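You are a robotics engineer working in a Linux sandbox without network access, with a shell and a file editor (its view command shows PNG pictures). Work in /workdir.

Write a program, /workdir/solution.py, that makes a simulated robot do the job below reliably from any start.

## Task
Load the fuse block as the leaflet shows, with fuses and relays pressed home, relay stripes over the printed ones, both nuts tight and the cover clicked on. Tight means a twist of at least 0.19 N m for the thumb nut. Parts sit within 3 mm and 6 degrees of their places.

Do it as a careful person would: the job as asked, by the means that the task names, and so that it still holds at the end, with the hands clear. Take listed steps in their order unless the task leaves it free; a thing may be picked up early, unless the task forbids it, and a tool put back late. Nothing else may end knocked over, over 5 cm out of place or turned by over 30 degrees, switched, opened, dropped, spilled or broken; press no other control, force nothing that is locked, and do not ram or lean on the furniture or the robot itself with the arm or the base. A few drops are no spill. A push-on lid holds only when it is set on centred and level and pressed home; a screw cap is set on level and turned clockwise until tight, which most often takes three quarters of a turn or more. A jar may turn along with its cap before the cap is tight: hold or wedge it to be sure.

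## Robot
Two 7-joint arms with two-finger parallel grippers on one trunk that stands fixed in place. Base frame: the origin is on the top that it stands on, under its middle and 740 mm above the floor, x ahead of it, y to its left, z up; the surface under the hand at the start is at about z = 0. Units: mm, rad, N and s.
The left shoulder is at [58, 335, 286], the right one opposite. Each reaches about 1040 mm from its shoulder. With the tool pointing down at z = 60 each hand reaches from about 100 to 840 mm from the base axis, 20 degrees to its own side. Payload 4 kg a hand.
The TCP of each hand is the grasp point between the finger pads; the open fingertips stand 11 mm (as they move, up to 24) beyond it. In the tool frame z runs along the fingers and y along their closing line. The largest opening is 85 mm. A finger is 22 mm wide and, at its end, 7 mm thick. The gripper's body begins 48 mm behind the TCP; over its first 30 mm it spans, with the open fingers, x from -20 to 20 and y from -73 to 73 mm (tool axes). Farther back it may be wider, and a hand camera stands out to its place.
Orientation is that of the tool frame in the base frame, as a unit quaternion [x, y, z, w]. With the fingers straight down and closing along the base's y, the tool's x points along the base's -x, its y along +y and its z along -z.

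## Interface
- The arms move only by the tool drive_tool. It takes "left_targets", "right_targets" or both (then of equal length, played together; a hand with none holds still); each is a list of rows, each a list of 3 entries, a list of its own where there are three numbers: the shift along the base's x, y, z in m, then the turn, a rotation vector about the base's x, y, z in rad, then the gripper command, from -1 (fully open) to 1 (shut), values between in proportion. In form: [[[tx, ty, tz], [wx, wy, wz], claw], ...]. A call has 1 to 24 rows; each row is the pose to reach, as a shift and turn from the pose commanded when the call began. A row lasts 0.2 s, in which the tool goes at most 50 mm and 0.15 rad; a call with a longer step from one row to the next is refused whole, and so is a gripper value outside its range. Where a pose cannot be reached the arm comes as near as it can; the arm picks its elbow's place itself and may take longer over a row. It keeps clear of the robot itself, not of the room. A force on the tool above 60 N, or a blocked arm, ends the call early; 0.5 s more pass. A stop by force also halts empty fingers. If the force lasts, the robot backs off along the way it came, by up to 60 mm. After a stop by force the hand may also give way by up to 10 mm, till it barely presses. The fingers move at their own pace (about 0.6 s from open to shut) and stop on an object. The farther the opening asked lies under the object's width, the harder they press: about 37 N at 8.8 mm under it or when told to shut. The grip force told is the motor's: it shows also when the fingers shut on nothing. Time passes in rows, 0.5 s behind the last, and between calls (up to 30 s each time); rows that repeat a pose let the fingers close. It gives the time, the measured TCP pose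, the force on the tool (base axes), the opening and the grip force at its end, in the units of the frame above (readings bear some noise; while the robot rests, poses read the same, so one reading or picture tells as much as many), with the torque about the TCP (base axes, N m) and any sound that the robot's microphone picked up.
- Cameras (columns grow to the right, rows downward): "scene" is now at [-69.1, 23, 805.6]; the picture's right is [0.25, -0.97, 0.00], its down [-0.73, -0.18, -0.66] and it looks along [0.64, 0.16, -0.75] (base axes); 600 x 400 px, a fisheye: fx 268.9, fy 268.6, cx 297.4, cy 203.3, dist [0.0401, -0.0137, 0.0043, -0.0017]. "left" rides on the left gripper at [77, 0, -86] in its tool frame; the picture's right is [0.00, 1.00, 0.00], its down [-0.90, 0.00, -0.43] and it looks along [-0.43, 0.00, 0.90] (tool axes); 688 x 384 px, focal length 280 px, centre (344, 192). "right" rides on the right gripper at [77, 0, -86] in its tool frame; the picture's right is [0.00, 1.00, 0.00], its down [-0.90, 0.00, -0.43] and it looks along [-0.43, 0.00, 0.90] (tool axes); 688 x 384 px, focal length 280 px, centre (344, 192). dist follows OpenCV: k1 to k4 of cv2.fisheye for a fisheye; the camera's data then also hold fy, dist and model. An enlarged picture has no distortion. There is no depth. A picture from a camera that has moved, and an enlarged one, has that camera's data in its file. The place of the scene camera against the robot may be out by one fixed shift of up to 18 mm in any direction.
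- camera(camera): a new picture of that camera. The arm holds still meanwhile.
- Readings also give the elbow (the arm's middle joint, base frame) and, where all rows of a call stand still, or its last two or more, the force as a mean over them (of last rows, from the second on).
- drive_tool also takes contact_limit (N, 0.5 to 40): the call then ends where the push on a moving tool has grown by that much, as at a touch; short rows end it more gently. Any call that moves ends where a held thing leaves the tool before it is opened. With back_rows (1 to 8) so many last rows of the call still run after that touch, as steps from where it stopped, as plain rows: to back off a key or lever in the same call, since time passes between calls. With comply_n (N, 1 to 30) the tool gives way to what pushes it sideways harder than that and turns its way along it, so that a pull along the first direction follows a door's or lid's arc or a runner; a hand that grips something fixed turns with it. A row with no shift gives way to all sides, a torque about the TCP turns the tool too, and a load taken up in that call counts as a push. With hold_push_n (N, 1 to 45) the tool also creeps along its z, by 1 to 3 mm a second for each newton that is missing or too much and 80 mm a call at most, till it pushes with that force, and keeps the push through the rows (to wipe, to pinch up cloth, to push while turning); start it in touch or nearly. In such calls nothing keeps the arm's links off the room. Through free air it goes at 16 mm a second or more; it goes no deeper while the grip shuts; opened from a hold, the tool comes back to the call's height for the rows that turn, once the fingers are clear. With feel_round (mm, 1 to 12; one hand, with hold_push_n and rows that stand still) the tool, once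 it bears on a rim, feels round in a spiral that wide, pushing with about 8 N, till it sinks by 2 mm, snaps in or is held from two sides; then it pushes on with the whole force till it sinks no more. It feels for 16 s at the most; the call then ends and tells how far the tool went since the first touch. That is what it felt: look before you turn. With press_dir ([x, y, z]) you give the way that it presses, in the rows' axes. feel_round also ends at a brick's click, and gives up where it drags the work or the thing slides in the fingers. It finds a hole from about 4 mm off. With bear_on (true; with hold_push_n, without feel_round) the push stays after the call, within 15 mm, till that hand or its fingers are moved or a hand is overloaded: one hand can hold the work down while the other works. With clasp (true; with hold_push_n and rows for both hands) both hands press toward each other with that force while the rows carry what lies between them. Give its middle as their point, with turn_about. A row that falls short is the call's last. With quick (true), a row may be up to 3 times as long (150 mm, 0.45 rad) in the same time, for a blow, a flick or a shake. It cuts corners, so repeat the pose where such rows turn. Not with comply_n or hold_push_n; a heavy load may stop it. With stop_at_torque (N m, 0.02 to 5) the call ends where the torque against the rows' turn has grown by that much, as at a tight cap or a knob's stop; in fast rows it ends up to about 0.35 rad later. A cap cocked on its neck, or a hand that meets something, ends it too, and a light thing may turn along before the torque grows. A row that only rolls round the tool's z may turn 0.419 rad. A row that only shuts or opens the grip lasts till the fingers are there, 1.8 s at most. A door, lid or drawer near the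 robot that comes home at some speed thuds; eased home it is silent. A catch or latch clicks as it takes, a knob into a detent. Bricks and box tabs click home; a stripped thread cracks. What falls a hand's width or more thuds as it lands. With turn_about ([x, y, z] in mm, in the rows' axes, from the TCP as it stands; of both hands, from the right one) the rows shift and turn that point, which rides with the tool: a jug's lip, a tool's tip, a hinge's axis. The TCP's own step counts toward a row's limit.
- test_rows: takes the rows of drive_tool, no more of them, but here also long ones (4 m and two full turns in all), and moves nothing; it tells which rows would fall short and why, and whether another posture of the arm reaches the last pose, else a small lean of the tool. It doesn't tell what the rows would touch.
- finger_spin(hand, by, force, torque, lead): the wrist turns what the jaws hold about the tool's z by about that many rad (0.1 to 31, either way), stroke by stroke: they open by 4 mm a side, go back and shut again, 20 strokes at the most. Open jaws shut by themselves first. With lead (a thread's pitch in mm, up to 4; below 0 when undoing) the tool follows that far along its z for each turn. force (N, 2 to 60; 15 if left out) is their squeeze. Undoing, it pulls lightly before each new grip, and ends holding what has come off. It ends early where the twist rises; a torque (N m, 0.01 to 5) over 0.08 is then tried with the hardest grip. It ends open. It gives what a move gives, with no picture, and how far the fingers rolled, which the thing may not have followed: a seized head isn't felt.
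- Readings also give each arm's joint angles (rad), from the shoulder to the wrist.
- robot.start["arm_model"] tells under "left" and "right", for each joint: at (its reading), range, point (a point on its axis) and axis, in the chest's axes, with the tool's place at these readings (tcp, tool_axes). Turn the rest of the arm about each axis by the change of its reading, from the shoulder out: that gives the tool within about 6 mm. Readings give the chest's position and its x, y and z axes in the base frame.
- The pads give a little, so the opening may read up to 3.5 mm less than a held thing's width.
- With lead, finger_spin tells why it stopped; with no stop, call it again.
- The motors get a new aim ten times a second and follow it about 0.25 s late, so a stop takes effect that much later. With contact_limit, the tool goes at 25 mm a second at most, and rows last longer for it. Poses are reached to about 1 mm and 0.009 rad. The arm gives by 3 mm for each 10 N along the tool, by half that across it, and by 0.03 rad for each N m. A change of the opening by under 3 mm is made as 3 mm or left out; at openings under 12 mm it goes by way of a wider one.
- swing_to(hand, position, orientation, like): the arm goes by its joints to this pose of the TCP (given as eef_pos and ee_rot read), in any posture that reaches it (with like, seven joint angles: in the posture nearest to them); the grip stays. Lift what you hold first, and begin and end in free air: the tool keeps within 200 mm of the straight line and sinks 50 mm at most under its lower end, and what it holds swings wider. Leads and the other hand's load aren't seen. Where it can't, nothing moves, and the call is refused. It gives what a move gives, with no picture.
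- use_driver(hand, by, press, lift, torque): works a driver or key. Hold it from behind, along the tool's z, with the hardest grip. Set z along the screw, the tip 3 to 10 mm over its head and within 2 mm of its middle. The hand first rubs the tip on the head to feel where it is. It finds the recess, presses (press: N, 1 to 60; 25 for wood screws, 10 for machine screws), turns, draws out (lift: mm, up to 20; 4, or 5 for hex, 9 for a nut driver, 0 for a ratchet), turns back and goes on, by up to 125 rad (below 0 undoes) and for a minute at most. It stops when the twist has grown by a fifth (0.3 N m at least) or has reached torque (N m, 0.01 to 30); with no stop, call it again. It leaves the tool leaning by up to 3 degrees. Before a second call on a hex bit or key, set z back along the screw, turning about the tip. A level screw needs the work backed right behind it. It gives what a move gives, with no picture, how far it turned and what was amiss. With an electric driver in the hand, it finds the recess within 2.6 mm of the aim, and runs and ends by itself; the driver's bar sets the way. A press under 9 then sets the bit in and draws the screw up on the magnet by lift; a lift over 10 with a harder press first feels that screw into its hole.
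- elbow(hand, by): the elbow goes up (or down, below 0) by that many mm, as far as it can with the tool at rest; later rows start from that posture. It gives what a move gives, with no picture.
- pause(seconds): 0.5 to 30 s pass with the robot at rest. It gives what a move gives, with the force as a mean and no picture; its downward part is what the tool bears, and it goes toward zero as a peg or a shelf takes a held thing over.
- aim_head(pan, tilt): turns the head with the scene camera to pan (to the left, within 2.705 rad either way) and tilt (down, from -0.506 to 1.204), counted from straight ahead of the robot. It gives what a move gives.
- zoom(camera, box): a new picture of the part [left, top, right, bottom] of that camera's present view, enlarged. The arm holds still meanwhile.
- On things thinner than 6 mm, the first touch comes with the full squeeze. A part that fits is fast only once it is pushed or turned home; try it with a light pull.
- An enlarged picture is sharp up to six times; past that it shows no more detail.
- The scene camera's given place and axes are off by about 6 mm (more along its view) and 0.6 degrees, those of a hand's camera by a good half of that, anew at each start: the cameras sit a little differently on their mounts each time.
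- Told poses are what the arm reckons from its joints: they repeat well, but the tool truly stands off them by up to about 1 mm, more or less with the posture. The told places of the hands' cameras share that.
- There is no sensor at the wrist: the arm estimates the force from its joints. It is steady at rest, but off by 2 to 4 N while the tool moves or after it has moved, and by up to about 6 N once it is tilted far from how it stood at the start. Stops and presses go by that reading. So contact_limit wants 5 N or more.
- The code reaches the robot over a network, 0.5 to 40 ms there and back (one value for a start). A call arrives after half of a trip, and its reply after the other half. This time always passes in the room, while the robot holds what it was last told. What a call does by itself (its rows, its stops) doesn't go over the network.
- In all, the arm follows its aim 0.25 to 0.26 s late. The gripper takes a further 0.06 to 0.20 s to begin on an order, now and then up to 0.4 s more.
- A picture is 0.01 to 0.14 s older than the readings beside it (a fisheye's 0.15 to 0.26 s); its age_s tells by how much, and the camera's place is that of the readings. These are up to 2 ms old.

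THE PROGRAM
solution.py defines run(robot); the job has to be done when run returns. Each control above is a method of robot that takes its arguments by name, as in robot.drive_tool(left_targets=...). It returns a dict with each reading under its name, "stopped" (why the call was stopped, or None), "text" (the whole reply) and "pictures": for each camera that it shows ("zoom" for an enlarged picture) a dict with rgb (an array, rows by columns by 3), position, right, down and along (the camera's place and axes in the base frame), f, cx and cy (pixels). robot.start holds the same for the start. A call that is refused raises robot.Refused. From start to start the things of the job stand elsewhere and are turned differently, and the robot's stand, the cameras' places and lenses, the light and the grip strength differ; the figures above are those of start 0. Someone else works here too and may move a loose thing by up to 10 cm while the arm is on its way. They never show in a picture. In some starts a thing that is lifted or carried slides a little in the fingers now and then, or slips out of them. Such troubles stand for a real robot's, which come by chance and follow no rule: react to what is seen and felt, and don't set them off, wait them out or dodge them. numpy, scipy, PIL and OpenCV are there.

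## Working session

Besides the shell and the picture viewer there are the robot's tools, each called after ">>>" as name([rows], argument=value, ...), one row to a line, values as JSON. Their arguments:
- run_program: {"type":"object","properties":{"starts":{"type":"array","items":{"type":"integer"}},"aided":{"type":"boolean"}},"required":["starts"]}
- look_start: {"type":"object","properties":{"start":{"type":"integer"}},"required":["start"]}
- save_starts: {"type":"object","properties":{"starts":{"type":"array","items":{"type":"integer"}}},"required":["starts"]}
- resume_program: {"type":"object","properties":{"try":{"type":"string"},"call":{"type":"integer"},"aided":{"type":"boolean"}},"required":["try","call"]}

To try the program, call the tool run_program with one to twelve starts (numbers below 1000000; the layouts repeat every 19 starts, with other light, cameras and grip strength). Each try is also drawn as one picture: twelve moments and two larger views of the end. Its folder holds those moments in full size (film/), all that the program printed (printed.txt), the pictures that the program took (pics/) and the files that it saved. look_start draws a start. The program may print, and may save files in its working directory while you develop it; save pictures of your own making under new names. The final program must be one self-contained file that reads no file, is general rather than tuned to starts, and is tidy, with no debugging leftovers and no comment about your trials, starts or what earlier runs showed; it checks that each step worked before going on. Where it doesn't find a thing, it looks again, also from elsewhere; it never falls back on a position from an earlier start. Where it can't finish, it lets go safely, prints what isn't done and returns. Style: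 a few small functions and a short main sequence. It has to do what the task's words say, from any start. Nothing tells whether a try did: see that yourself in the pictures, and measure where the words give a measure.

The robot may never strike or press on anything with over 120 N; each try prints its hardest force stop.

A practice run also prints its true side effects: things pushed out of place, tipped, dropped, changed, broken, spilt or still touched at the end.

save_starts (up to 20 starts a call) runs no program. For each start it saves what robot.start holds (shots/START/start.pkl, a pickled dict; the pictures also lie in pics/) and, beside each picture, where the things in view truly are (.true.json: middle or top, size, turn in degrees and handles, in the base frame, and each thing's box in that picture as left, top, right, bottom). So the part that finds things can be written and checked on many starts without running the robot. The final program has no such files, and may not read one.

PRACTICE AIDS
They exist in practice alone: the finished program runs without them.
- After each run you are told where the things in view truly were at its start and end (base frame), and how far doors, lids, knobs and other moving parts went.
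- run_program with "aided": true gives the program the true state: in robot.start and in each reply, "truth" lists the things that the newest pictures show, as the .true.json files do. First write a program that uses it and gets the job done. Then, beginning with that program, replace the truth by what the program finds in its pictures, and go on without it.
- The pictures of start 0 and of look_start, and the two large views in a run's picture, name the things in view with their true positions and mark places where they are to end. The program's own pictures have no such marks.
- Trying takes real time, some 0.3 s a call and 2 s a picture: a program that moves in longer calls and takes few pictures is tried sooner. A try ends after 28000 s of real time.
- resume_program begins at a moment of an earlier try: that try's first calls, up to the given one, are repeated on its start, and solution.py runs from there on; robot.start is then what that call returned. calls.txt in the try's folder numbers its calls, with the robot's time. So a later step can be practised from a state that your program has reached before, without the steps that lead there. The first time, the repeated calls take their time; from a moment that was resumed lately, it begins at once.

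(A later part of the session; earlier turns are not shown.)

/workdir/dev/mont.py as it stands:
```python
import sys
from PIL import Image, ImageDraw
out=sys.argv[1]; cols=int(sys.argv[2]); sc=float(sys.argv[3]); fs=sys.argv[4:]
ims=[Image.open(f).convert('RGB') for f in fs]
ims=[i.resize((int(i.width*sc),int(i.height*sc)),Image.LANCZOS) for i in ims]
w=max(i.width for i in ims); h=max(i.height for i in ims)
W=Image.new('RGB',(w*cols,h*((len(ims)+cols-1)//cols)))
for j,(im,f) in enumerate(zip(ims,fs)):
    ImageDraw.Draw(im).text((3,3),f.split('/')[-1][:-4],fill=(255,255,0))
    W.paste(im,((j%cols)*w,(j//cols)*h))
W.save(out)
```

>>> run_program(starts=[58,60,61,62,63,64,67,68,70,71,72,73])

```text
start 58: the program ran to its end; ended at 3115 s after 1815 calls; force stops 0; side effects: none; picture: runs/048_start58/film.png
truly, at the start (base frame, mm): fuse block middle [323.0, -55.0, 23.0], turned -88.0 degrees; main fuse link middle [346.0, -286.0, 8.0], turned -161.0 degrees; fuse puller middle [474.0, -247.0, 19.0], turned 60.0 degrees; yellow fuse middle [254.0, 303.0, 5.0], turned 122.0 degrees; red fuse middle [122.0, 162.0, 5.0], turned 165.0 degrees; green fuse middle [185.0, 1.0, 5.0], turned -8.0 degrees; blue fuse middle [495.0, 240.0, 5.0], turned -37.0 degrees; yellow fuse middle [179.0, 59.0, 5.0], turned -162.0 degrees; orange fuse middle [450.0, 305.0, 5.0], turned 56.0 degrees; green fuse middle [480.0, 178.0, 5.0], turned 104.0 degrees; red fuse middle [106.0, 29.0, 5.0], turned -168.0 degrees; blue fuse middle [326.0, 307.0, 5.0], turned -112.0 degrees; relay middle [265.0, -280.0, 14.0], turned 58.0 degrees; relay middle [171.0, -345.0, 14.0], turned 159.0 degrees; relay middle [342.0, -383.0, 14.0], turned 22.0 degrees; thumb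 nut middle [491.0, -111.0, 7.0], turned 77.0 degrees
truly, at the end (base frame, mm): fuse block middle [317.0, -57.0, 23.0], turned -89.0 degrees; main fuse link middle [348.0, -123.0, 35.0], turned -90.0 degrees; fuse puller middle [288.0, -156.0, 25.0], turned -88.0 degrees; yellow fuse middle [284.0, 34.0, 27.0], turned 91.0 degrees; red fuse middle [287.0, -106.0, 27.0], turned 91.0 degrees; green fuse middle [287.0, -86.0, 27.0], turned -89.0 degrees; blue fuse middle [287.0, -126.0, 27.0], turned -89.0 degrees; yellow fuse middle [285.0, -46.0, 27.0], turned -89.0 degrees; orange fuse middle [286.0, -66.0, 27.0], turned -89.0 degrees; green fuse middle [285.0, -6.0, 27.0], turned -89.0 degrees; red fuse middle [284.0, 14.0, 27.0], turned 91.0 degrees; blue fuse middle [285.0, -26.0, 27.0], turned 91.0 degrees; relay middle [344.0, 34.0, 27.0], turned -88.0 degrees; relay middle [345.0, -8.0, 28.0], turned -89.0 degrees; relay middle [346.0, -50.0, 28.0], turned -88.0 degrees; thumb nut middle [348.0, -98.0, 37.0], turned -129.0 degrees
red fuse 2: stopped in row 3 (right hand): the held thing left the tool; the commanded pose is now the measured one
red fuse 8: the fingers missed the part
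red fuse 8: the fingers missed the part
red fuse 8: the fingers missed the part
The fuse block is loaded.

start 60: the program ran to its end; ended at 2976 s after 1718 calls; force stops 0; side effects: none; picture: runs/048_start60/film.png
truly, at the start (base frame, mm): fuse block middle [250.0, -9.0, 23.0], turned 88.0 degrees; main fuse link middle [270.0, -248.0, 8.0], turned 69.0 degrees; yellow fuse middle [207.0, 237.0, 5.0], turned -105.0 degrees; red fuse middle [147.0, 115.0, 5.0], turned -101.0 degrees; green fuse middle [429.0, 335.0, 5.0], turned -9.0 degrees; blue fuse middle [365.0, -6.0, 5.0], turned 11.0 degrees; yellow fuse middle [300.0, 145.0, 5.0], turned 159.0 degrees; orange fuse middle [491.0, 122.0, 5.0], turned 9.0 degrees; green fuse middle [383.0, 104.0, 5.0], turned -84.0 degrees; red fuse middle [308.0, 366.0, 5.0], turned 92.0 degrees; blue fuse middle [488.0, 190.0, 5.0], turned -155.0 degrees; relay middle [383.0, -346.0, 14.0], turned -96.0 degrees; relay middle [268.0, -344.0, 14.0], turned -85.0 degrees; relay middle [461.0, -211.0, 14.0], turned 159.0 degrees; thumb nut middle [140.0, -224.0, 7.0], turned 99.0 degrees; thumb nut middle [380.0, -240.0, 7.0], turned 31.0 degrees
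truly, at the end (base frame, mm): fuse block middle [250.0, -6.0, 23.0], turned 87.0 degrees; main fuse link middle [224.0, 61.0, 35.0], turned -93.0 degrees; yellow fuse middle [281.0, -20.0, 27.0], turned 87.0 degrees; red fuse middle [284.0, 40.0, 27.0], turned 87.0 degrees; green fuse middle [283.0, 20.0, 27.0], turned -93.0 degrees; blue fuse middle [285.0, 60.0, 27.0], turned 87.0 degrees; yellow fuse middle [278.0, -99.0, 27.0], turned -93.0 degrees; orange fuse middle [282.0, 0.0, 27.0], turned -93.0 degrees; green fuse middle [279.0, -60.0, 27.0], turned -93.0 degrees; red fuse middle [279.0, -79.0, 27.0], turned -93.0 degrees; blue fuse middle [280.0, -40.0, 27.0], turned -93.0 degrees; relay middle [217.0, -95.0, 27.0], turned 88.0 degrees; relay middle [218.0, -53.0, 28.0], turned 88.0 degrees; relay middle [220.0, -11.0, 28.0], turned 87.0 degrees; thumb nut middle [225.0, 87.0, 37.0], turned -32.0 degrees; thumb nut middle [222.0, 37.0, 37.0], turned -154.0 degrees
green fuse 7: the fingers missed the part
The fuse block is loaded.

start 61: the program ran to its end; ended at 3064 s after 1785 calls; force stops 0; side effects: none; picture: runs/048_start61/film.png
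truly, at the start (base frame, mm): fuse block middle [306.0, -58.0, 23.0], turned -88.0 degrees; main fuse link middle [292.0, -355.0, 8.0], turned -54.0 degrees; fuse puller middle [142.0, -139.0, 19.0], turned -48.0 degrees; yellow fuse middle [136.0, 271.0, 5.0], turned 78.0 degrees; red fuse middle [235.0, 237.0, 5.0], turned 47.0 degrees; green fuse middle [139.0, 108.0, 5.0], turned -146.0 degrees; blue fuse middle [58.0, 118.0, 5.0], turned -43.0 degrees; yellow fuse middle [489.0, 264.0, 5.0], turned 87.0 degrees; orange fuse middle [320.0, 265.0, 5.0], turned 63.0 degrees; green fuse middle [201.0, -42.0, 5.0], turned 140.0 degrees; red fuse middle [110.0, -50.0, 5.0], turned 51.0 degrees; blue fuse middle [383.0, 293.0, 5.0], turned 54.0 degrees; relay middle [361.0, -410.0, 14.0], turned -56.0 degrees; relay middle [449.0, -419.0, 14.0], turned 10.0 degrees; relay middle [209.0, -360.0, 14.0], turned -135.0 degrees; thumb nut middle [204.0, -95.0, 7.0], turned 4.0 degrees
truly, at the end (base frame, mm): fuse block middle [306.0, -66.0, 23.0], turned -87.0 degrees; main fuse link middle [338.0, -131.0, 35.0], turned 92.0 degrees; fuse puller middle [279.0, -165.0, 25.0], turned -87.0 degrees; yellow fuse middle [274.0, -55.0, 27.0], turned 93.0 degrees; red fuse middle [272.0, 5.0, 27.0], turned 93.0 degrees; green fuse middle [273.0, -15.0, 27.0], turned 93.0 degrees; blue fuse middle [278.0, -135.0, 27.0], turned 93.0 degrees; yellow fuse middle [271.0, 25.0, 27.0], turned -87.0 degrees; orange fuse middle [275.0, -75.0, 27.0], turned -87.0 degrees; green fuse middle [276.0, -95.0, 27.0], turned 93.0 degrees; red fuse middle [277.0, -115.0, 27.0], turned -87.0 degrees; blue fuse middle [274.0, -35.0, 27.0], turned -87.0 degrees; relay middle [335.0, -58.0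, 28.0], turned -88.0 degrees; relay middle [332.0, 26.0, 27.0], turned -88.0 degrees; relay middle [334.0, -16.0, 28.0], turned -87.0 degrees; thumb nut middle [340.0, -156.0, 37.0], turned -93.0 degrees
orange fuse 6: the fingers missed the part
relay 1: stopped in row 5 (right hand): the held thing left the tool; the commanded pose is now the measured one
main link: the fingers missed the part
The fuse block is loaded.

start 62: the program ran to its end; ended at 3067 s after 1779 calls; force stops 0; side effects: none; picture: runs/048_start62/film.png
truly, at the start (base frame, mm): fuse block middle [337.0, -53.0, 23.0], turned 90.0 degrees; main fuse link middle [579.0, -316.0, 8.0], turned -27.0 degrees; fuse puller middle [228.0, -353.0, 19.0], turned 0.0 degrees; yellow fuse middle [246.0, 308.0, 5.0], turned 29.0 degrees; red fuse middle [168.0, -9.0, 5.0], turned 62.0 degrees; green fuse middle [230.0, -124.0, 5.0], turned 84.0 degrees; blue fuse middle [314.0, 263.0, 5.0], turned 173.0 degrees; yellow fuse middle [104.0, -84.0, 5.0], turned -42.0 degrees; orange fuse middle [432.0, 251.0, 5.0], turned -105.0 degrees; green fuse middle [439.0, 47.0, 5.0], turned 92.0 degrees; red fuse middle [473.0, 53.0, 5.0], turned 165.0 degrees; blue fuse middle [108.0, 76.0, 5.0], turned -125.0 degrees; relay middle [432.0, -321.0, 14.0], turned -32.0 degrees; relay middle [173.0, -230.0, 14.0], turned 76.0 degrees; relay middle [432.0, -213.0, 14.0], turned -177.0 degrees; thumb nut middle [293.0, -345.0, 7.0], turned -1.0 degrees
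truly, at the end (base frame, mm): fuse block middle [331.0, -54.0, 23.0], turned 92.0 degrees; main fuse link middle [300.0, 12.0, 35.0], turned -88.0 degrees; yellow fuse middle [366.0, -145.0, 27.0], turned 92.0 degrees; red fuse middle [365.0, -125.0, 27.0], turned 92.0 degrees; green fuse middle [365.0, -105.0, 27.0], turned 92.0 degrees; blue fuse middle [360.0, 15.0, 27.0], turned 92.0 degrees; yellow fuse middle [363.0, -65.0, 27.0], turned -88.0 degrees; orange fuse middle [362.0, -45.0, 27.0], turned -88.0 degrees; green fuse middle [361.0, -25.0, 27.0], turned -88.0 degrees; red fuse middle [361.0, -5.0, 27.0], turned -88.0 degrees; blue fuse middle [364.0, -85.0, 27.0], turned -88.0 degrees; relay middle [303.0, -103.0, 28.0], turned 92.0 degrees; relay middle [305.0, -145.0, 27.0], turned 93.0 degrees; relay middle [302.0, -61.0, 28.0], turned 92.0 degrees; thumb nut middle [298.0, 37.0, 37.0], turned 175.0 degrees; thumb nut middle [300.0, -13.0, 37.0], turned -91.0 degrees
The fuse block is loaded.

start 63: the program ran to its end; ended at 3153 s after 1854 calls; force stops 0; side effects: none; picture: runs/048_start63/film.png
truly, at the start (base frame, mm): fuse block middle [339.0, 10.0, 23.0], turned -94.0 degrees; main fuse link middle [392.0, -259.0, 8.0], turned 5.0 degrees; fuse puller middle [465.0, -334.0, 19.0], turned -19.0 degrees; yellow fuse middle [138.0, 8.0, 5.0], turned 84.0 degrees; red fuse middle [360.0, 330.0, 5.0], turned 77.0 degrees; green fuse middle [190.0, 25.0, 5.0], turned -171.0 degrees; blue fuse middle [251.0, 318.0, 5.0], turned 172.0 degrees; yellow fuse middle [489.0, 309.0, 5.0], turned 45.0 degrees; orange fuse middle [123.0, 134.0, 5.0], turned -30.0 degrees; green fuse middle [285.0, 159.0, 5.0], turned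 -37.0 degrees; red fuse middle [474.0, 212.0, 5.0], turned -11.0 degrees; blue fuse middle [206.0, 133.0, 5.0], turned 60.0 degrees; relay middle [226.0, -247.0, 14.0], turned -152.0 degrees; relay middle [160.0, -216.0, 14.0], turned -48.0 degrees; relay middle [265.0, -313.0, 14.0], turned 88.0 degrees; thumb nut middle [487.0, -214.0, 7.0], turned 116.0 degrees
truly, at the end (base frame, mm): fuse block middle [335.0, 11.0, 23.0], turned -96.0 degrees; main fuse link middle [357.0, -59.0, 35.0], turned -96.0 degrees; fuse puller middle [294.0, -84.0, 25.0], turned 84.0 degrees; yellow fuse middle [313.0, 106.0, 27.0], turned -96.0 degrees; red fuse middle [299.0, -34.0, 27.0], turned -96.0 degrees; green fuse middle [309.0, 66.0, 27.0], turned -96.0 degrees; blue fuse middle [297.0, -54.0, 27.0], turned 84.0 degrees; yellow fuse middle [305.0, 26.0, 27.0], turned -96.0 degrees; orange fuse middle [303.0, 6.0, 27.0], turned 84.0 degrees; green fuse middle [301.0, -14.0, 27.0], turned -96.0 degrees; red fuse middle [310.0, 86.0, 31.0], turned -96.0 degrees; blue fuse middle [307.0, 46.0, 27.0], turned 84.0 degrees; relay middle [374.0, 98.0, 27.0], turned -95.0 degrees; relay middle [369.0, 56.0, 28.0], turned -96.0 degrees; relay middle [365.0, 14.0, 27.0], turned -96.0 degrees; thumb nut middle [360.0, -34.0, 37.0], turned 78.0 degrees
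relay 1: stopped (right hand): the held thing left the tool; the commanded pose is now the measured one
relay 1: the part is not in its seat
main link: stopped (right hand): the held thing left the tool; the commanded pose is now the measured one
main link: the part is not in its seat
The fuse block is loaded.

start 64: the program ran to its end; ended at 2971 s after 1717 calls; force stops 0; side effects: none; picture: runs/048_start64/film.png
truly, at the start (base frame, mm): fuse block middle [333.0, -46.0, 23.0], turned -91.0 degrees; main fuse link middle [444.0, -365.0, 8.0], turned 98.0 degrees; fuse puller middle [483.0, -215.0, 19.0], turned -6.0 degrees; yellow fuse middle [119.0, 218.0, 5.0], turned 106.0 degrees; red fuse middle [157.0, 20.0, 5.0], turned 49.0 degrees; green fuse middle [163.0, 78.0, 5.0], turned -138.0 degrees; blue fuse middle [189.0, 290.0, 5.0], turned -57.0 degrees; yellow fuse middle [372.0, 340.0, 5.0], turned 83.0 degrees; orange fuse middle [223.0, -28.0, 5.0], turned 9.0 degrees; green fuse middle [442.0, 80.0, 5.0], turned 88.0 degrees; red fuse middle [236.0, 86.0, 5.0], turned 133.0 degrees; blue fuse middle [396.0, 270.0, 5.0], turned 85.0 degrees; relay middle [348.0, -375.0, 14.0], turned 175.0 degrees; relay middle [244.0, -361.0, 14.0], turned 21.0 degrees; relay middle [293.0, -333.0, 14.0], turned -161.0 degrees; thumb nut middle [171.0, -125.0, 7.0], turned -160.0 degrees
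truly, at the end (base frame, mm): fuse block middle [334.0, -50.0, 23.0], turned -91.0 degrees; main fuse link middle [362.0, -117.0, 35.0], turned -91.0 degrees; fuse puller middle [301.0, -147.0, 25.0], turned -91.0 degrees; yellow fuse middle [303.0, -37.0, 27.0], turned 89.0 degrees; red fuse middle [302.0, -97.0, 27.0], turned -91.0 degrees; green fuse middle [303.0, -77.0, 27.0], turned -91.0 degrees; blue fuse middle [304.0, -17.0, 27.0], turned 89.0 degrees; yellow fuse middle [304.0, 43.0, 27.0], turned -91.0 degrees; orange fuse middle [303.0, -57.0, 27.0], turned 89.0 degrees; green fuse middle [304.0, 3.0, 27.0], turned -91.0 degrees; red fuse middle [304.0, 23.0, 27.0], turned -91.0 degrees; blue fuse middle [302.0, -117.0, 27.0], turned -91.0 degrees; relay middle [364.0, -44.0, 28.0], turned -91.0 degrees; relay middle [365.0, -2.0, 27.0], turned -91.0 degrees; relay middle [365.0, 40.0, 27.0], turned -91.0 degrees; thumb nut middle [362.0, -142.0, 37.0], turned -7.0 degrees
yellow fuse 1: the part is no longer there
The fuse block is loaded.

start 67: the program ran to its end; ended at 8023 s after 5023 calls; force stops 0; side effects: none; picture: runs/048_start67/film.png
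truly, at the start (base frame, mm): fuse block middle [330.0, 120.0, 23.0], turned -90.0 degrees; main fuse link middle [185.0, -166.0, 8.0], turned -82.0 degrees; fuse puller middle [250.0, 23.0, 19.0], turned 180.0 degrees; yellow fuse middle [202.0, 240.0, 5.0], turned 156.0 degrees; red fuse middle [239.0, 154.0, 5.0], turned 102.0 degrees; green fuse middle [192.0, 69.0, 5.0], turned -133.0 degrees; blue fuse middle [403.0, 261.0, 5.0], turned 60.0 degrees; yellow fuse middle [529.0, 402.0, 5.0], turned -35.0 degrees; orange fuse middle [473.0, 253.0, 5.0], turned 81.0 degrees; green fuse middle [488.0, 124.0, 5.0], turned 172.0 degrees; red fuse middle [402.0, 432.0, 5.0], turned -61.0 degrees; blue fuse middle [355.0, 260.0, 5.0], turned 100.0 degrees; relay middle [141.0, -14.0, 14.0], turned 104.0 degrees; relay middle [166.0, 130.0, 14.0], turned -46.0 degrees; relay middle [471.0, -55.0, 14.0], turned 119.0 degrees; thumb nut middle [202.0, -4.0, 7.0], turned -58.0 degrees
truly, at the end (base frame, mm): fuse block middle [326.0, 143.0, 23.0], turned -94.0 degrees; main fuse link middle [350.0, 74.0, 35.0], turned -94.0 degrees; fuse puller middle [288.0, 48.0, 25.0], turned -95.0 degrees; yellow fuse middle [302.0, 237.0, 27.0], turned 86.0 degrees; red fuse middle [291.0, 98.0, 27.0], turned -94.0 degrees; green fuse middle [190.0, 220.0, 5.0], turned -179.0 degrees; blue fuse middle [290.0, 78.0, 27.0], turned 86.0 degrees; yellow fuse middle [329.0, 111.0, 25.0], turned 87.0 degrees; orange fuse middle [292.0, 147.0, 33.0], turned 86.0 degrees; green fuse middle [299.0, 197.0, 27.0], turned -94.0 degrees; red fuse middle [301.0, 217.0, 27.0], turned -94.0 degrees; blue fuse middle [298.0, 176.0, 31.0], turned -94.0 degrees; relay middle [360.0, 189.0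, 27.0], turned -95.0 degrees; relay middle [363.0, 231.0, 27.0], turned -94.0 degrees; relay middle [356.0, 147.0, 28.0], turned -95.0 degrees; thumb nut middle [349.0, 49.0, 37.0], turned -6.0 degrees
blue fuse 4: the part is not in its seat
blue fuse 4: the part is not in its seat
blue fuse 4: the part is no longer there
blue fuse 4: the part is not in sight
yellow fuse 5: the part is not in its seat
yellow fuse 5: the part is not in its seat
yellow fuse 5: something lies in the way
yellow fuse 5: the part is not in its seat
yellow fuse 5: the part is not in its seat
orange fuse 6: the part is not in its seat
orange fuse 6: the part is not in its seat
orange fuse 6: the part is not home
orange fuse 6: the part is not home
orange fuse 6: the part is not home
orange fuse 6: the part is not home
green fuse 7: something lies in the way
red fuse 8: the part does not go in
red fuse 8: the part is not in its seat
red fuse 8: the part is not in its seat
red fuse 8: the part does not go in
red fuse 8: the part is not in its seat
relay 2: the part is no longer there
cover: the part is not home
cover: the part is not home
cover: the part is not home
cover: the part is not home
cover: the part is not home
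cover: the part is not home
Not done: blue fuse 4, orange fuse 6, cover

start 68: the program ran to its end; ended at 3052 s after 1771 calls; force stops 0; side effects: none; picture: runs/048_start68/film.png
truly, at the start (base frame, mm): fuse block middle [346.0, -49.0, 23.0], turned -90.0 degrees; main fuse link middle [476.0, -248.0, 8.0], turned -87.0 degrees; fuse puller middle [413.0, -330.0, 19.0], turned -65.0 degrees; yellow fuse middle [250.0, 332.0, 5.0], turned -73.0 degrees; red fuse middle [307.0, 327.0, 5.0], turned -81.0 degrees; green fuse middle [200.0, -65.0, 5.0], turned -33.0 degrees; blue fuse middle [147.0, 0.0, 5.0], turned -150.0 degrees; yellow fuse middle [480.0, 150.0, 5.0], turned 41.0 degrees; orange fuse middle [493.0, 84.0, 5.0], turned -179.0 degrees; green fuse middle [123.0, 169.0, 5.0], turned -157.0 degrees; red fuse middle [185.0, 132.0, 5.0], turned -25.0 degrees; blue fuse middle [418.0, 346.0, 5.0], turned -96.0 degrees; relay middle [146.0, -81.0, 14.0], turned 91.0 degrees; relay middle [349.0, -386.0, 14.0], turned -74.0 degrees; relay middle [239.0, -151.0, 14.0], turned 112.0 degrees; thumb nut middle [114.0, -168.0, 7.0], turned -37.0 degrees
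truly, at the end (base frame, mm): fuse block middle [342.0, -38.0, 23.0], turned -92.0 degrees; main fuse link middle [371.0, -106.0, 35.0], turned -91.0 degrees; fuse puller middle [309.0, -135.0, 25.0], turned -92.0 degrees; yellow fuse middle [312.0, -25.0, 27.0], turned 88.0 degrees; red fuse middle [310.0, -85.0, 27.0], turned 88.0 degrees; green fuse middle [313.0, 15.0, 27.0], turned 88.0 degrees; blue fuse middle [313.0, -5.0, 27.0], turned 88.0 degrees; yellow fuse middle [314.0, 55.0, 27.0], turned -92.0 degrees; orange fuse middle [312.0, -45.0, 27.0], turned -92.0 degrees; green fuse middle [311.0, -65.0, 27.0], turned 88.0 degrees; red fuse middle [314.0, 35.0, 27.0], turned 88.0 degrees; blue fuse middle [310.0, -105.0, 27.0], turned 88.0 degrees; relay middle [375.0, 51.0, 27.0], turned -92.0 degrees; relay middle [374.0, 9.0, 28.0], turned -92.0 degrees; relay middle [373.0, -33.0, 27.0], turned -92.0 degrees; thumb nut middle [370.0, -131.0, 37.0], turned 40.0 degrees
yellow fuse 1: the fingers missed the part
blue fuse 9: stopped (left hand): the held thing left the tool; the commanded pose is now the measured one
relay 1: stopped (left hand): the held thing left the tool; the commanded pose is now the measured one
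relay 1: the part is not in its seat
relay 2: stopped in row 2 (left hand): the held thing left the tool; the commanded pose is now the measured one
relay 2: the part is not in its seat
The fuse block is loaded.

start 70: the program ran to its end; ended at 3269 s after 1880 calls; force stops 0; side effects: none; picture: runs/048_start70/film.png
truly, at the start (base frame, mm): fuse block middle [291.0, -4.0, 23.0], turned -88.0 degrees; main fuse link middle [169.0, -335.0, 8.0], turned -7.0 degrees; fuse puller middle [334.0, -244.0, 19.0], turned -162.0 degrees; yellow fuse middle [494.0, 82.0, 5.0], turned -79.0 degrees; red fuse middle [217.0, 390.0, 5.0], turned -19.0 degrees; green fuse middle [160.0, 23.0, 5.0], turned 153.0 degrees; blue fuse middle [271.0, 319.0, 5.0], turned 68.0 degrees; yellow fuse middle [354.0, 313.0, 5.0], turned 171.0 degrees; orange fuse middle [152.0, 342.0, 5.0], turned 136.0 degrees; green fuse middle [50.0, 118.0, 5.0], turned -121.0 degrees; red fuse middle [178.0, 184.0, 5.0], turned 143.0 degrees; blue fuse middle [487.0, 243.0, 5.0], turned -109.0 degrees; relay middle [160.0, -166.0, 14.0], turned 179.0 degrees; relay middle [487.0, -216.0, 14.0], turned -28.0 degrees; relay middle [200.0, -173.0, 14.0], turned 141.0 degrees; thumb nut middle [268.0, -257.0, 7.0], turned -155.0 degrees
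truly, at the end (base frame, mm): fuse block middle [289.0, -10.0, 23.0], turned -89.0 degrees; main fuse link middle [321.0, -76.0, 35.0], turned 91.0 degrees; fuse puller middle [260.0, -109.0, 25.0], turned -89.0 degrees; yellow fuse middle [256.0, 81.0, 27.0], turned -89.0 degrees; red fuse middle [259.0, -59.0, 27.0], turned -89.0 degrees; green fuse middle [256.0, 41.0, 27.0], turned -89.0 degrees; blue fuse middle [257.0, 21.0, 27.0], turned 91.0 degrees; yellow fuse middle [258.0, 1.0, 27.0], turned -89.0 degrees; orange fuse middle [258.0, -19.0, 27.0], turned 91.0 degrees; green fuse middle [258.0, -39.0, 27.0], turned 91.0 degrees; red fuse middle [256.0, 61.0, 27.0], turned 91.0 degrees; blue fuse middle [260.0, -79.0, 27.0], turned -89.0 degrees; relay middle [318.0, 39.0, 27.0], turned -88.0 degrees; relay middle [319.0, -3.0, 28.0], turned -89.0 degrees; relay middle [316.0, 81.0, 27.0], turned -88.0 degrees; thumb nut middle [320.0, -51.0, 37.0], turned -115.0 degrees
yellow fuse 5: the fingers came down on something
The fuse block is loaded.

start 71: the program ran to its end; ended at 2908 s after 1713 calls; force stops 0; side effects: none; picture: runs/048_start71/film.png
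truly, at the start (base frame, mm): fuse block middle [338.0, 3.0, 23.0], turned -91.0 degrees; main fuse link middle [506.0, -257.0, 8.0], turned 135.0 degrees; yellow fuse middle [468.0, 143.0, 5.0], turned 63.0 degrees; red fuse middle [73.0, 178.0, 5.0], turned -41.0 degrees; green fuse middle [455.0, 206.0, 5.0], turned -176.0 degrees; blue fuse middle [292.0, 161.0, 5.0], turned -17.0 degrees; yellow fuse middle [365.0, 404.0, 5.0], turned 125.0 degrees; orange fuse middle [178.0, 93.0, 5.0], turned -103.0 degrees; green fuse middle [486.0, 285.0, 5.0], turned -32.0 degrees; red fuse middle [402.0, 155.0, 5.0], turned 92.0 degrees; blue fuse middle [502.0, 210.0, 5.0], turned 8.0 degrees; relay middle [172.0, -158.0, 14.0], turned 142.0 degrees; relay middle [225.0, 1.0, 14.0], turned 173.0 degrees; relay middle [379.0, -227.0, 16.0], turned 25.0 degrees; thumb nut middle [244.0, -235.0, 7.0], turned 121.0 degrees; thumb nut middle [368.0, -251.0, 7.0], turned 152.0 degrees
truly, at the end (base frame, mm): fuse block middle [333.0, -3.0, 23.0], turned -90.0 degrees; main fuse link middle [363.0, -69.0, 35.0], turned -90.0 degrees; fuse puller middle [301.0, -101.0, 25.0], turned 90.0 degrees; yellow fuse middle [302.0, 9.0, 27.0], turned -90.0 degrees; red fuse middle [302.0, -51.0, 27.0], turned 90.0 degrees; green fuse middle [302.0, -31.0, 27.0], turned -90.0 degrees; blue fuse middle [302.0, -71.0, 27.0], turned -90.0 degrees; yellow fuse middle [302.0, 89.0, 27.0], turned -90.0 degrees; orange fuse middle [302.0, -11.0, 27.0], turned -90.0 degrees; green fuse middle [302.0, 49.0, 27.0], turned -90.0 degrees; red fuse middle [302.0, 69.0, 27.0], turned -90.0 degrees; blue fuse middle [302.0, 29.0, 27.0], turned -90.0 degrees; relay middle [363.0, 87.0, 27.0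], turned -90.0 degrees; relay middle [363.0, 45.0, 28.0], turned -90.0 degrees; relay middle [363.0, 3.0, 28.0], turned -90.0 degrees; thumb nut middle [362.0, -95.0, 37.0], turned -68.0 degrees
The fuse block is loaded.

start 72: the program ran to its end; ended at 3038 s after 1782 calls; force stops 0; side effects: none; picture: runs/048_start72/film.png
truly, at the start (base frame, mm): fuse block middle [198.0, 11.0, 23.0], turned -90.0 degrees; main fuse link middle [528.0, -149.0, 8.0], turned 9.0 degrees; fuse puller middle [295.0, -322.0, 19.0], turned 65.0 degrees; yellow fuse middle [127.0, 195.0, 5.0], turned 53.0 degrees; red fuse middle [310.0, 46.0, 5.0], turned -165.0 degrees; green fuse middle [361.0, 363.0, 5.0], turned 121.0 degrees; blue fuse middle [430.0, 390.0, 5.0], turned 82.0 degrees; yellow fuse middle [336.0, 102.0, 5.0], turned -179.0 degrees; orange fuse middle [463.0, 186.0, 5.0], turned -61.0 degrees; green fuse middle [336.0, -15.0, 5.0], turned 56.0 degrees; red fuse middle [167.0, 273.0, 5.0], turned -41.0 degrees; blue fuse middle [81.0, 81.0, 5.0], turned 63.0 degrees; relay middle [416.0, -93.0, 14.0], turned 147.0 degrees; relay middle [219.0, -210.0, 14.0], turned 1.0 degrees; relay middle [417.0, -304.0, 14.0], turned 117.0 degrees; thumb nut middle [289.0, -223.0, 7.0], turned 29.0 degrees
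truly, at the end (base frame, mm): fuse block middle [198.0, 9.0, 23.0], turned -89.0 degrees; main fuse link middle [229.0, -57.0, 35.0], turned 91.0 degrees; yellow fuse middle [166.0, 101.0, 27.0], turned 91.0 degrees; red fuse middle [166.0, 81.0, 27.0], turned -89.0 degrees; green fuse middle [166.0, 61.0, 27.0], turned -89.0 degrees; blue fuse middle [168.0, -59.0, 27.0], turned -89.0 degrees; yellow fuse middle [167.0, 21.0, 27.0], turned -89.0 degrees; orange fuse middle [167.0, 1.0, 27.0], turned -89.0 degrees; green fuse middle [168.0, -19.0, 27.0], turned 91.0 degrees; red fuse middle [168.0, -39.0, 27.0], turned 91.0 degrees; blue fuse middle [167.0, 41.0, 27.0], turned 91.0 degrees; relay middle [228.0, 16.0, 27.0], turned -89.0 degrees; relay middle [227.0, 58.0, 28.0], turned -89.0 degrees; relay middle [227.0, 100.0, 27.0], turned -89.0 degrees; thumb nut middle [229.0, -32.0, 37.0], turned -138.0 degrees; thumb nut middle [229.0, -82.0, 37.0], turned 85.0 degrees
red fuse 2: the fingers missed the part
main link: the fingers missed the part
The fuse block is loaded.

start 73: the program ran to its end; ended at 2830 s after 1677 calls; force stops 0; side effects: none; picture: runs/048_start73/film.png
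truly, at the start (base frame, mm): fuse block middle [345.0, 6.0, 23.0], turned -92.0 degrees; main fuse link middle [395.0, -290.0, 8.0], turned -137.0 degrees; yellow fuse middle [486.0, 166.0, 5.0], turned 105.0 degrees; red fuse middle [136.0, 176.0, 5.0], turned 175.0 degrees; green fuse middle [427.0, 377.0, 5.0], turned 105.0 degrees; blue fuse middle [475.0, 262.0, 5.0], turned 26.0 degrees; yellow fuse middle [197.0, 149.0, 5.0], turned 76.0 degrees; orange fuse middle [254.0, 328.0, 5.0], turned 161.0 degrees; green fuse middle [155.0, 323.0, 5.0], turned 35.0 degrees; red fuse middle [168.0, -29.0, 5.0], turned 139.0 degrees; blue fuse middle [328.0, 350.0, 5.0], turned 88.0 degrees; relay middle [129.0, -86.0, 14.0], turned -178.0 degrees; relay middle [179.0, 84.0, 14.0], turned -102.0 degrees; relay middle [484.0, -167.0, 14.0], turned 127.0 degrees; thumb nut middle [168.0, -92.0, 7.0], turned 29.0 degrees; thumb nut middle [388.0, -222.0, 7.0], turned 169.0 degrees
truly, at the end (base frame, mm): fuse block middle [337.0, 0.0, 23.0], turned -96.0 degrees; main fuse link middle [360.0, -69.0, 35.0], turned 84.0 degrees; fuse puller middle [295.0, -93.0, 25.0], turned 84.0 degrees; yellow fuse middle [316.0, 95.0, 27.0], turned -96.0 degrees; red fuse middle [314.0, 75.0, 27.0], turned 84.0 degrees; green fuse middle [312.0, 55.0, 27.0], turned -96.0 degrees; blue fuse middle [299.0, -64.0, 27.0], turned -96.0 degrees; yellow fuse middle [307.0, 16.0, 27.0], turned 84.0 degrees; orange fuse middle [305.0, -4.0, 27.0], turned 84.0 degrees; green fuse middle [303.0, -24.0, 27.0], turned 84.0 degrees; red fuse middle [301.0, -44.0, 27.0], turned 84.0 degrees; blue fuse middle [309.0, 36.0, 27.0], turned -96.0 degrees; relay middle [367.0, 3.0, 27.0], turned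 -96.0 degrees; relay middle [372.0, 45.0, 28.0], turned -96.0 degrees; relay middle [376.0, 87.0, 27.0], turned -96.0 degrees; thumb nut middle [357.0, -94.0, 37.0], turned 122.0 degrees
The fuse block is loaded.
```

```bash
cd /workdir && cat dev/log.py && grep -n "PLAN\|PRINT" runs/048_start63/log.txt | head -8 && sed -n '/PLAN red fuse 2/,/PLAN green fuse 3/p' runs/048_start63/log.txt | cut -c1-260
```

```text
#!/usr/bin/env python3
# log.py run from_call to_call [all]
import sys,glob,re
r=sorted(glob.glob('/workdir/runs/%s*'%sys.argv[1]))[0]; a,b=int(sys.argv[2]),int(sys.argv[3]); prev=None
L=open(r+'/log.txt').read().splitlines()
for i,l in enumerate(L):
    m=re.match(r'\[(\d+)\|',l)
    if not m or not a<=int(m.group(1))<=b: continue
    if len(sys.argv)<5:
        if ' sink ' in l and i+1<len(L) and (' sink ' in L[i+1] or 'heard' in L[i+1]): continue
        if any(k in l for k in ('survey','spots','calibration v')): continue
    print(re.sub(r'\|\d+\]',']',re.sub(r' +',' ',l))[:150])
15:[46|90] PLAN yellow fuse 1 left w 34.3 m 6 z [-0.26  0.03 -0.97] landing (array([118., -88.,   5.]), array([1., 0., 0.]))
22:[73|142] PLAN yellow fuse 1 left w 30.0 m 6 z [ 0. -0. -1.] landing None
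37:[130|233] PLAN red fuse 2 left w 30.0 m 6 z [ 0.  0. -1.] landing None
62:[221|364] PLAN green fuse 3 left w 30.0 m 6 z [-0.  0. -1.] landing None
77:[283|476] PLAN blue fuse 4 right w 30.0 m 6 z [ 0.  0. -1.] landing None
92:[337|562] PLAN yellow fuse 5 left w 30.0 m 6 z [-0.  0. -1.] landing None
109:[395|658] PLAN orange fuse 6 right w 30.0 m 6 z [-0. -0. -1.] landing None
125:[456|753] PLAN green fuse 7 left w 30.0 m 3 z [ 0.  0. -1.] landing None
[130|233] PLAN red fuse 2 left w 30.0 m 6 z [ 0.  0. -1.] landing None
[134|242] pick d015 q 0.88 at [468.3 213.5   4.6] up [1. 0. 0.] 1 [ 1.  0. -0.]
[149|268] in hand d016 q 0.69 at [438.9 358.4 138.8] up [0. 0. 1.] [-2.   0.9  3.2 -0.1  0.3 -0.3]
[160|292] block d017 q 0.92 [-0.5 -0.7  1.2  0.2 -0.1  0.3]
[160|292] in hand d018 q 0.69 at [313.3  83.4  74.4] up [0. 0. 1.] [ 2.1 -0.5 -6.7  0.1  1.4 -0. ]
[163|299]   call right drive_tool stopped in row 13 (right hand): CONTACT
[166|301] touch 7.61 [-0.05  0.12  7.51] [-0.7  0.6  1.6]
[174|309]   step 1.5 [ 0.3  1.1 -5.4] [ 0.6 -2.1 24.1] [ -3.83  -2.4  -18.85] 0
[175|310]   step -1.5 [ 0.3  0.7 -5.4] [ 1.   0.9 23. ] [ -4.07  -5.63 -19.8 ] 0
[176|310]   step -3 [ 0.3 -0.1 -5.8] [ 0.9  4.  25.6] [ -4.3   -9.05 -21.3 ] 0
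[178|312]   step 3 [ 0.2  0.4 -5.8] [ 0.4 -2.5 28.2] [ -4.22  -3.79 -21.55] 0
[180|314] pressed 0 [0.35 0.62 2.01] [-0.3 -0.2  2.1]
[183|316] block d019 q 0.94 [ 0.8 -0.2 -1.5 -0.1 -0.2  0. ]
[183|316] seated d020 q 0.69 at [312.5  85.4  24.6] up [0. 0. 1.] [-0.  -0.  -7.9 -0.  -0.   0. ]
[197|331]   step 1.5 [ 0.3  0.3 -9.5] [ 0.1 -2.5 33.1] [ -2.99  -6.29 -26.79] 0
[198|332]   step -1.5 [ 0.3  0.2 -9.4] [ 2.2  3.5 29.4] [ -3.38  -8.83 -26.24] 0
[199|333]   step -3 [ 0.3  0.1 -9.4] [ 1.9  6.2 30.2] [ -3.27 -10.97 -27.54] 0
[201|335]   step 3 [ 0.3  0.3 -9.5] [ 1.3 -2.1 32.7] [ -3.08  -5.79 -27.74] 0
[206|338] block d021 q 0.93 [-0.4  0.   0.7 -0.  -0.2  0. ]
[206|338] seated d022 q 0.4 at [312.6  85.9  33.5] up [0. 0. 1.] [ 0.   0.   0.4 -0.   0.   0. ]
[212|346] find 0.85
[212|346] survey d023 [338.8  11.4   0.   -0.   -0.  -94.9] cpu 19.78
[212|346] spots 518@280,161 492@196,26
[215|353] examine d024 q 0.97 at [281.2 161.9   4.6] up [1. 0. 0.] 484.62 0.8597837 True
[221|364] examine d025 q 0.89 at [195.7  26.3   4.6] up [1. 0. 0.] 353.33 0.635482 True
[221|364] PLAN green fuse 3 left w 30.0 m 6 z [-0.  0. -1.] landing None
```

```bash
cd /workdir && grep -n "PLAN\|PRINT" runs/048_start67/log.txt | head -30 | cut -c1-200 && sed -n '/PLAN blue fuse 4/,/PRINT blue fuse 4: the part is no longer/p' runs/048_start67/log.txt | cut -c1-240 | head -90
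```

```text
15:[46|96] PLAN yellow fuse 1 right w 30.0 m 6 z [-0.  0. -1.] landing None
31:[119|201] PLAN red fuse 2 left w 30.0 m 6 z [-0.  0. -1.] landing (array([350., 479.,   5.]), array([1., 0., 0.]))
37:[139|232] PLAN red fuse 2 left w 30.0 m 6 z [ 0.  0. -1.] landing None
53:[209|337] PLAN green fuse 3 left w 30.0 m 6 z [-0.  0. -1.] landing None
70:[291|445] PLAN blue fuse 4 left w 30.0 m 3 z [ 0.  0. -1.] landing (array([470., 449.,   5.]), array([1., 0., 0.]))
76:[311|490] PLAN blue fuse 4 left w 30.0 m 6 z [ 0. -0. -1.] landing None
95:[386|592] PRINT blue fuse 4: the part is not in its seat
100:[396|608] PLAN blue fuse 4 left w 30.0 m 6 z [-0.  0. -1.] landing (array([380., 479.,   5.]), array([1., 0., 0.]))
106:[416|659] PLAN blue fuse 4 left w 30.0 m 6 z [ 0.  0. -1.] landing None
151:[536|860] PRINT blue fuse 4: the part is not in its seat
200:[716|1137] PLAN blue fuse 4 left w 30.0 m 6 z [ 0.06 -0.18 -0.98] landing None
202:[721|1148] PRINT blue fuse 4: the part is no longer there
249:[895|1421] PRINT blue fuse 4: the part is not in sight
254:[904|1432] PLAN yellow fuse 5 left w 30.0 m 6 z [ 0. -0. -1.] landing None
286:[1023|1602] PRINT yellow fuse 5: the part is not in its seat
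398:[1406|2190] PLAN yellow fuse 5 left w 30.0 m 6 z [ 0.49  0.47 -0.73] landing None
417:[1451|2256] PRINT yellow fuse 5: the part is not in its seat
531:[1834|2824] PLAN yellow fuse 5 right w 30.0 m 6 z [ 0.02 -0.59 -0.81] landing (array([200., 209.,   5.]), array([1., 0., 0.]))
538:[1863|2885] PLAN yellow fuse 5 right w 30.0 m 6 z [ 0. -0. -1.] landing None
544:[1894|2949] PRINT yellow fuse 5: something lies in the way
550:[1911|2982] PRINT yellow fuse 5: the part is not in its seat
557:[1933|3019] PLAN yellow fuse 5 right w 30.0 m 6 z [ 0.  0. -1.] landing None
602:[2039|3197] PRINT yellow fuse 5: the part is not in its seat
704:[2381|3717] PLAN yellow fuse 5 left w 30.0 m 6 z [ 0.08  0.11 -0.99] landing None
745:[2508|3881] PLAN orange fuse 6 left w 30.0 m 6 z [ 0.  0. -1.] landing None
775:[2606|4013] PRINT orange fuse 6: the part is not in its seat
793:[2665|4103] PLAN orange fuse 6 left w 30.0 m 6 z [ 0.05  0.43 -0.9 ] landing None
816:[2726|4188] PRINT orange fuse 6: the part is not in its seat
853:[2879|4422] PLAN orange fuse 6 left w 30.0 m 6 z [-0.06  0.12 -0.99] landing None
876:[2939|4485] PRINT orange fuse 6: the part is not home
[291|445] PLAN blue fuse 4 left w 30.0 m 3 z [ 0.  0. -1.] landing (array([470., 449.,   5.]), array([1., 0., 0.]))
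[294|458] pick d032 q 0.83 at [400.1 257.8   4.6] up [1. 0. 0.] 1 [ 1.  0. -0.]
[308|484] find 0.85
[308|484] survey d033 [329.3 119.1   0.   -0.   -0.  -90.3] cpu 25.08
[308|484] spots 609@475,463 371@357,254
[311|490] examine d034 q 0.97 at [470.1 463.1   4.6] up [1. 0. 0.] 460.54 0.82919824 True
[311|490] PLAN blue fuse 4 left w 30.0 m 6 z [ 0. -0. -1.] landing None
[314|494] pick d035 q 0.87 at [470.2 462.9   4.7] up [1. 0. 0.] 1 [ 1.  0. -0.]
[329|528] in hand d036 q 0.8 at [378.2 481.2 136.4] up [0. 0. 1.] [-1.8  2.1  0.2  0.4  0.8 -0.6]
[339|544] swing refused
[355|559] block d037 q 0.92 [ 1.  -1.1  0.1  0.  -0.1 -0.1]
[355|559] in hand d038 q 0.58 at [297.5 148.7  67.5] up [0. 0. 1.] [  2.6  -0.6 -13.2   0.3   1.8  -0.2]
[358|566]   call right drive_tool stopped in row 12 (right hand): CONTACT
[362|570] touch 9.38 [ 0.78 -1.33  9.28] [ 0.4 -0.5  0.3]
[363|570] block d039 q 0.93 [ 0.2  0.  -0.3  0.1 -0.  -0. ]
[363|570] in hand d040 q 0.7 at [297.5 150.9  44.9] up [0. 0. 1.] [-2.3 -0.6 -0.  -0.1  2.2 -0.1]
[366|575]   call right drive_tool stopped in row 9 (right hand): CONTACT
[369|577] touch 7.34 [-0.16 -0.25  7.24] [ 1.2 -0.8  1.8]
[377|585]   step 1.5 [ 0.   0.8 -0.7] [-0.1 -1.  25.4] [ -1.07  -4.95 -17.1 ] 0
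[378|586]   step -1.5 [ 0.   0.  -1.3] [-0.1  1.5 24. ] [ -1.1   -7.55 -17.4 ] 0
[379|586]   step -3 [-0.1 -4.6 -3.7] [-0.2 -0.4 22.8] [ -1.12 -10.09 -18.4 ] 0
[381|588]   step 3 [ 0.   2.8 -6.4] [-0.3 -1.9 23.9] [ -1.47  -1.11 -20.55] 0
[383|590] pressed 0 [0.04 2.65 0.94] [ 0.3 -1.5  1.6]
[386|592] block d041 q 0.96 [-0.1  0.1  0.4  0.  -0.1 -0. ]
[386|592] seated d042 q 0.34 at [297.5 150.2  33. ] up [0. 0. 1.] [-0.   0.  -0.4 -0.  -0.   0. ]
[386|592] PRINT blue fuse 4: the part is not in its seat
[393|602] find 0.85
[393|602] survey d043 [329.5 119.1   0.   -0.   -0.  -90.3] cpu 30.08
[393|602] spots 366@357,254 92@307,161
[396|608] examine d044 q 0.92 at [356.3 256.3   4.6] up [1. 0. 0.] 466.5 0.8459437 True
[396|608] PLAN blue fuse 4 left w 30.0 m 6 z [-0.  0. -1.] landing (array([380., 479.,   5.]), array([1., 0., 0.]))
[399|623] pick d045 q 0.81 at [356.3 256.    4.7] up [1. 0. 0.] 1 [ 1.  0. -0.]
[413|652] find 0.85
[413|652] survey d046 [329.7 119.1   0.   -0.   -0.  -90.3] cpu 32.16
[413|652] spots 604@385,493 94@307,161
[416|659] examine d047 q 0.97 at [379.7 492.3   4.6] up [1. 0. 0.] 476.44 0.858613 True
[416|659] PLAN blue fuse 4 left w 30.0 m 6 z [ 0.  0. -1.] landing None
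[419|663] pick d048 q 0.86 at [379.7 492.    4.7] up [1. 0. 0.] 1 [ 1. -0.  0.]
[433|696] in hand d049 q 0.69 at [468.4 480.2 136.2] up [0. 0. 1.] [-2.6  1.5  1.  -0.1  0.8 -0.4]
[442|711] swing refused
[458|728] block d050 q 0.93 [ 1.  -1.3 -0.  -0.  -0.  -0.1]
[458|728] in hand d051 q 0.57 at [298.3 150.3  80.6] up [0. 0. 1.] [ 0.7 -0.7 -0.5 -0.8  1.  -0.4]
[461|734]   call right drive_tool stopped in row 8 (right hand): CONTACT
[465|738] touch 15.42 [-0.33 -0.71 14.82] [ 0.3 -1.3  2.3]
[466|738] block d052 q 0.95 [-0.1 -0.1  0.1  0.   0.  -0. ]
[466|738] in hand d053 q 0.59 at [297.5 146.6  46. ] up [0. 0. 1.] [  5.9   0.2   1.    0.1 -15.4  -0.2]
[469|742]   call right drive_tool stopped in row 4 (right hand): CONTACT
[472|745] touch 16.12 [-0.08  0.21 15.82] [-1.  -0.9  1.5]
[473|761]   call right drive_tool the right tool went since the first touch: [-0.8, -0.2, -5.1] | stopped in row 2 (right hand): it sank and bears again, or is held from two sides; the commanded pose is now the measured one
[473|761] felt [-0.88  0.31 10.72] [-0.4 -2.4  2.3]
[475|762] block d054 q 0.91 [-6.9 -1.1 -0.  -0.2  0.  -0.4]
[475|762] in hand d055 q 0.51 at [297.1 153.5  75.6] up [0. 0. 1.] [  0.5   0.4  -4.4   0.1 -16.4  -0.2]
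[478|769]   call right drive_tool stopped in row 10 (right hand): CONTACT
[481|772] touch 12.76 [-0.02  0.95 12.76] [-0.8  0.1  2.1]
[482|772] block d056 q 0.9 [ 0.4  0.1 -0.8 -0.2  0.1  0.1]
[482|772] in hand d057 q 0.8 at [296.8 158.1  44.5] up [0. 0. 1.] [ 0.5  0.  -0.3  0.  -0.1 -0.1]
[485|776]   call right drive_tool stopped in row 5 (right hand): CONTACT
[488|778] touch 11.62 [ 0.84 -0.24 11.62] [-0.8 -0.9  2.3]
[489|795]   call right drive_tool the right tool went since the first touch: [-2.1, 2.2, -2.1]
[489|795] felt [-1.06  3.96  9.42] [ 1.  -3.8  6.3]
[491|797] block d058 q 0.51 [ 3.2 -0.8  0.3 -0.3 -0.  -0.6]
[491|797] in hand d059 q 0.89 at [294.9 171.8  84.8] up [0. 0. 1.] [-9.5 -1.1  5.7  0.  -0.7  0.2]
[494|802]   call right drive_tool stopped in row 9 (right hand): CONTACT
[497|805] touch 13.3 [ 0.1   0.44 13.3 ] [-1.   0.3  2.3]
[498|805] block d060 q 0.89 [-9.1  0.2 -0.7 -0.1  0.1  0. ]
[498|805] in hand d061 q 0.86 at [296.4 154.2  44.6] up [0. 0. 1.] [ 0.2  0.1 -0.1 -0.   0.1 -0.1]
[501|809]   call right drive_tool stopped in row 4 (right hand): CONTACT
[504|812] touch 13.53 [ 0.38  0.36 13.23] [0.  0.8 2.1]
[505|827]   call right drive_tool the right tool went since the first touch: [-3.4, 2.4, -4.9] | stopped in row 2 (right hand): it sank and bears again, or is held from two sides; the commanded pose is now the measured one
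[505|827] felt [-3.32  3.26  8.53] [-0.7 -1.4  2.7]
[507|828] block d062 q 0.91 [-4.7 -1.7 -0.1 -0.1  0.1  0.1]
[507|828] in hand d063 q 0.78 at [294.8 157.7  75.6] up [0. 0. 1.] [ 9.4  0.5 -5.3 -0.   1.8 -0. ]
[510|834]   call right drive_tool stopped in row 13 (right hand): CONTACT
[513|837] touch 6.67 [0.28 0.46 6.67] [ 0.  -0.8  2.6]
[523|846]   step 1.5 [  0.3  -1.  -10.4] [ 0.1 -6.8 26.2] [ -3.44  -2.66 -25.55] 0
[524|847]   step -1.5 [  0.2  -1.1 -10.4] [ 0.  -3.5 24.6] [ -3.71  -5.   -25.45] 0
[525|848]   step -3 [  0.3  -1.1 -10.7] [ 1.1  0.1 24.8] [ -3.91  -7.55 -26.15] 0
[527|850]   step 3 [  0.4  -0.8 -10.5] [ 0.6 -7.  28. ] [ -3.85  -3.21 -26.85] 0
[529|852] pressed 0 [ 0.78 -0.34 -3.23] [-0.7  0.1  4.1]
[536|860] block d064 q 0.92 [-1.   0.3  0.6 -0.  -0.  -0.2]
[536|860] seated d065 q 0.38 at [295.6 168.8  31.8] up [0. 0. 1.] [-0.   0.  -1.5 -0.   0.  -0. ]
[536|860] PRINT blue fuse 4: the part is not in its seat
[543|869] find 0.81
[543|869] survey d066 [327.5 137.5   0.   -0.   -0.  -91.2] cpu 41.7
[543|869] spots 158@313,170 117@300,157
[546|876] examine d067 q 0.4 at [296.8 170.7  23.1] up [0. 0. 1.] 183.78 0.66610736 False
[548|878] located d068 q 0.54 at [297.1 156.   34.1] up [0. 0. 1.] 226.87 0.62173027 11.11 0.77 [ 0.21 -0.03  0.98]
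[551|881] examine d069 q 0.42 at [297.4 171.2  23.1] up [0. 0. 1.] 211.37 0.6959972 False
[553|883] located d070 q 0.25 at [303.8 157.   52.5] up [1. 0. 0.] 436.56 0.5156875 44.86 0.36 [ 0.98 -0.12  0.17]
[553|883] spots 158@313,170 117@300,157
```

```bash
cd /workdir && python3 dev/mont.py pics/m.png 2 1.0 runs/048_start63/d016* runs/048_start63/d018* runs/048_start63/d020* runs/048_start63/d022* && python3 dev/mont.py pics/m2.png 2 1.0 runs/048_start67/d036* runs/048_start67/d038* runs/048_start67/d040* runs/048_start67/d042*
```

```text
(no output)
```

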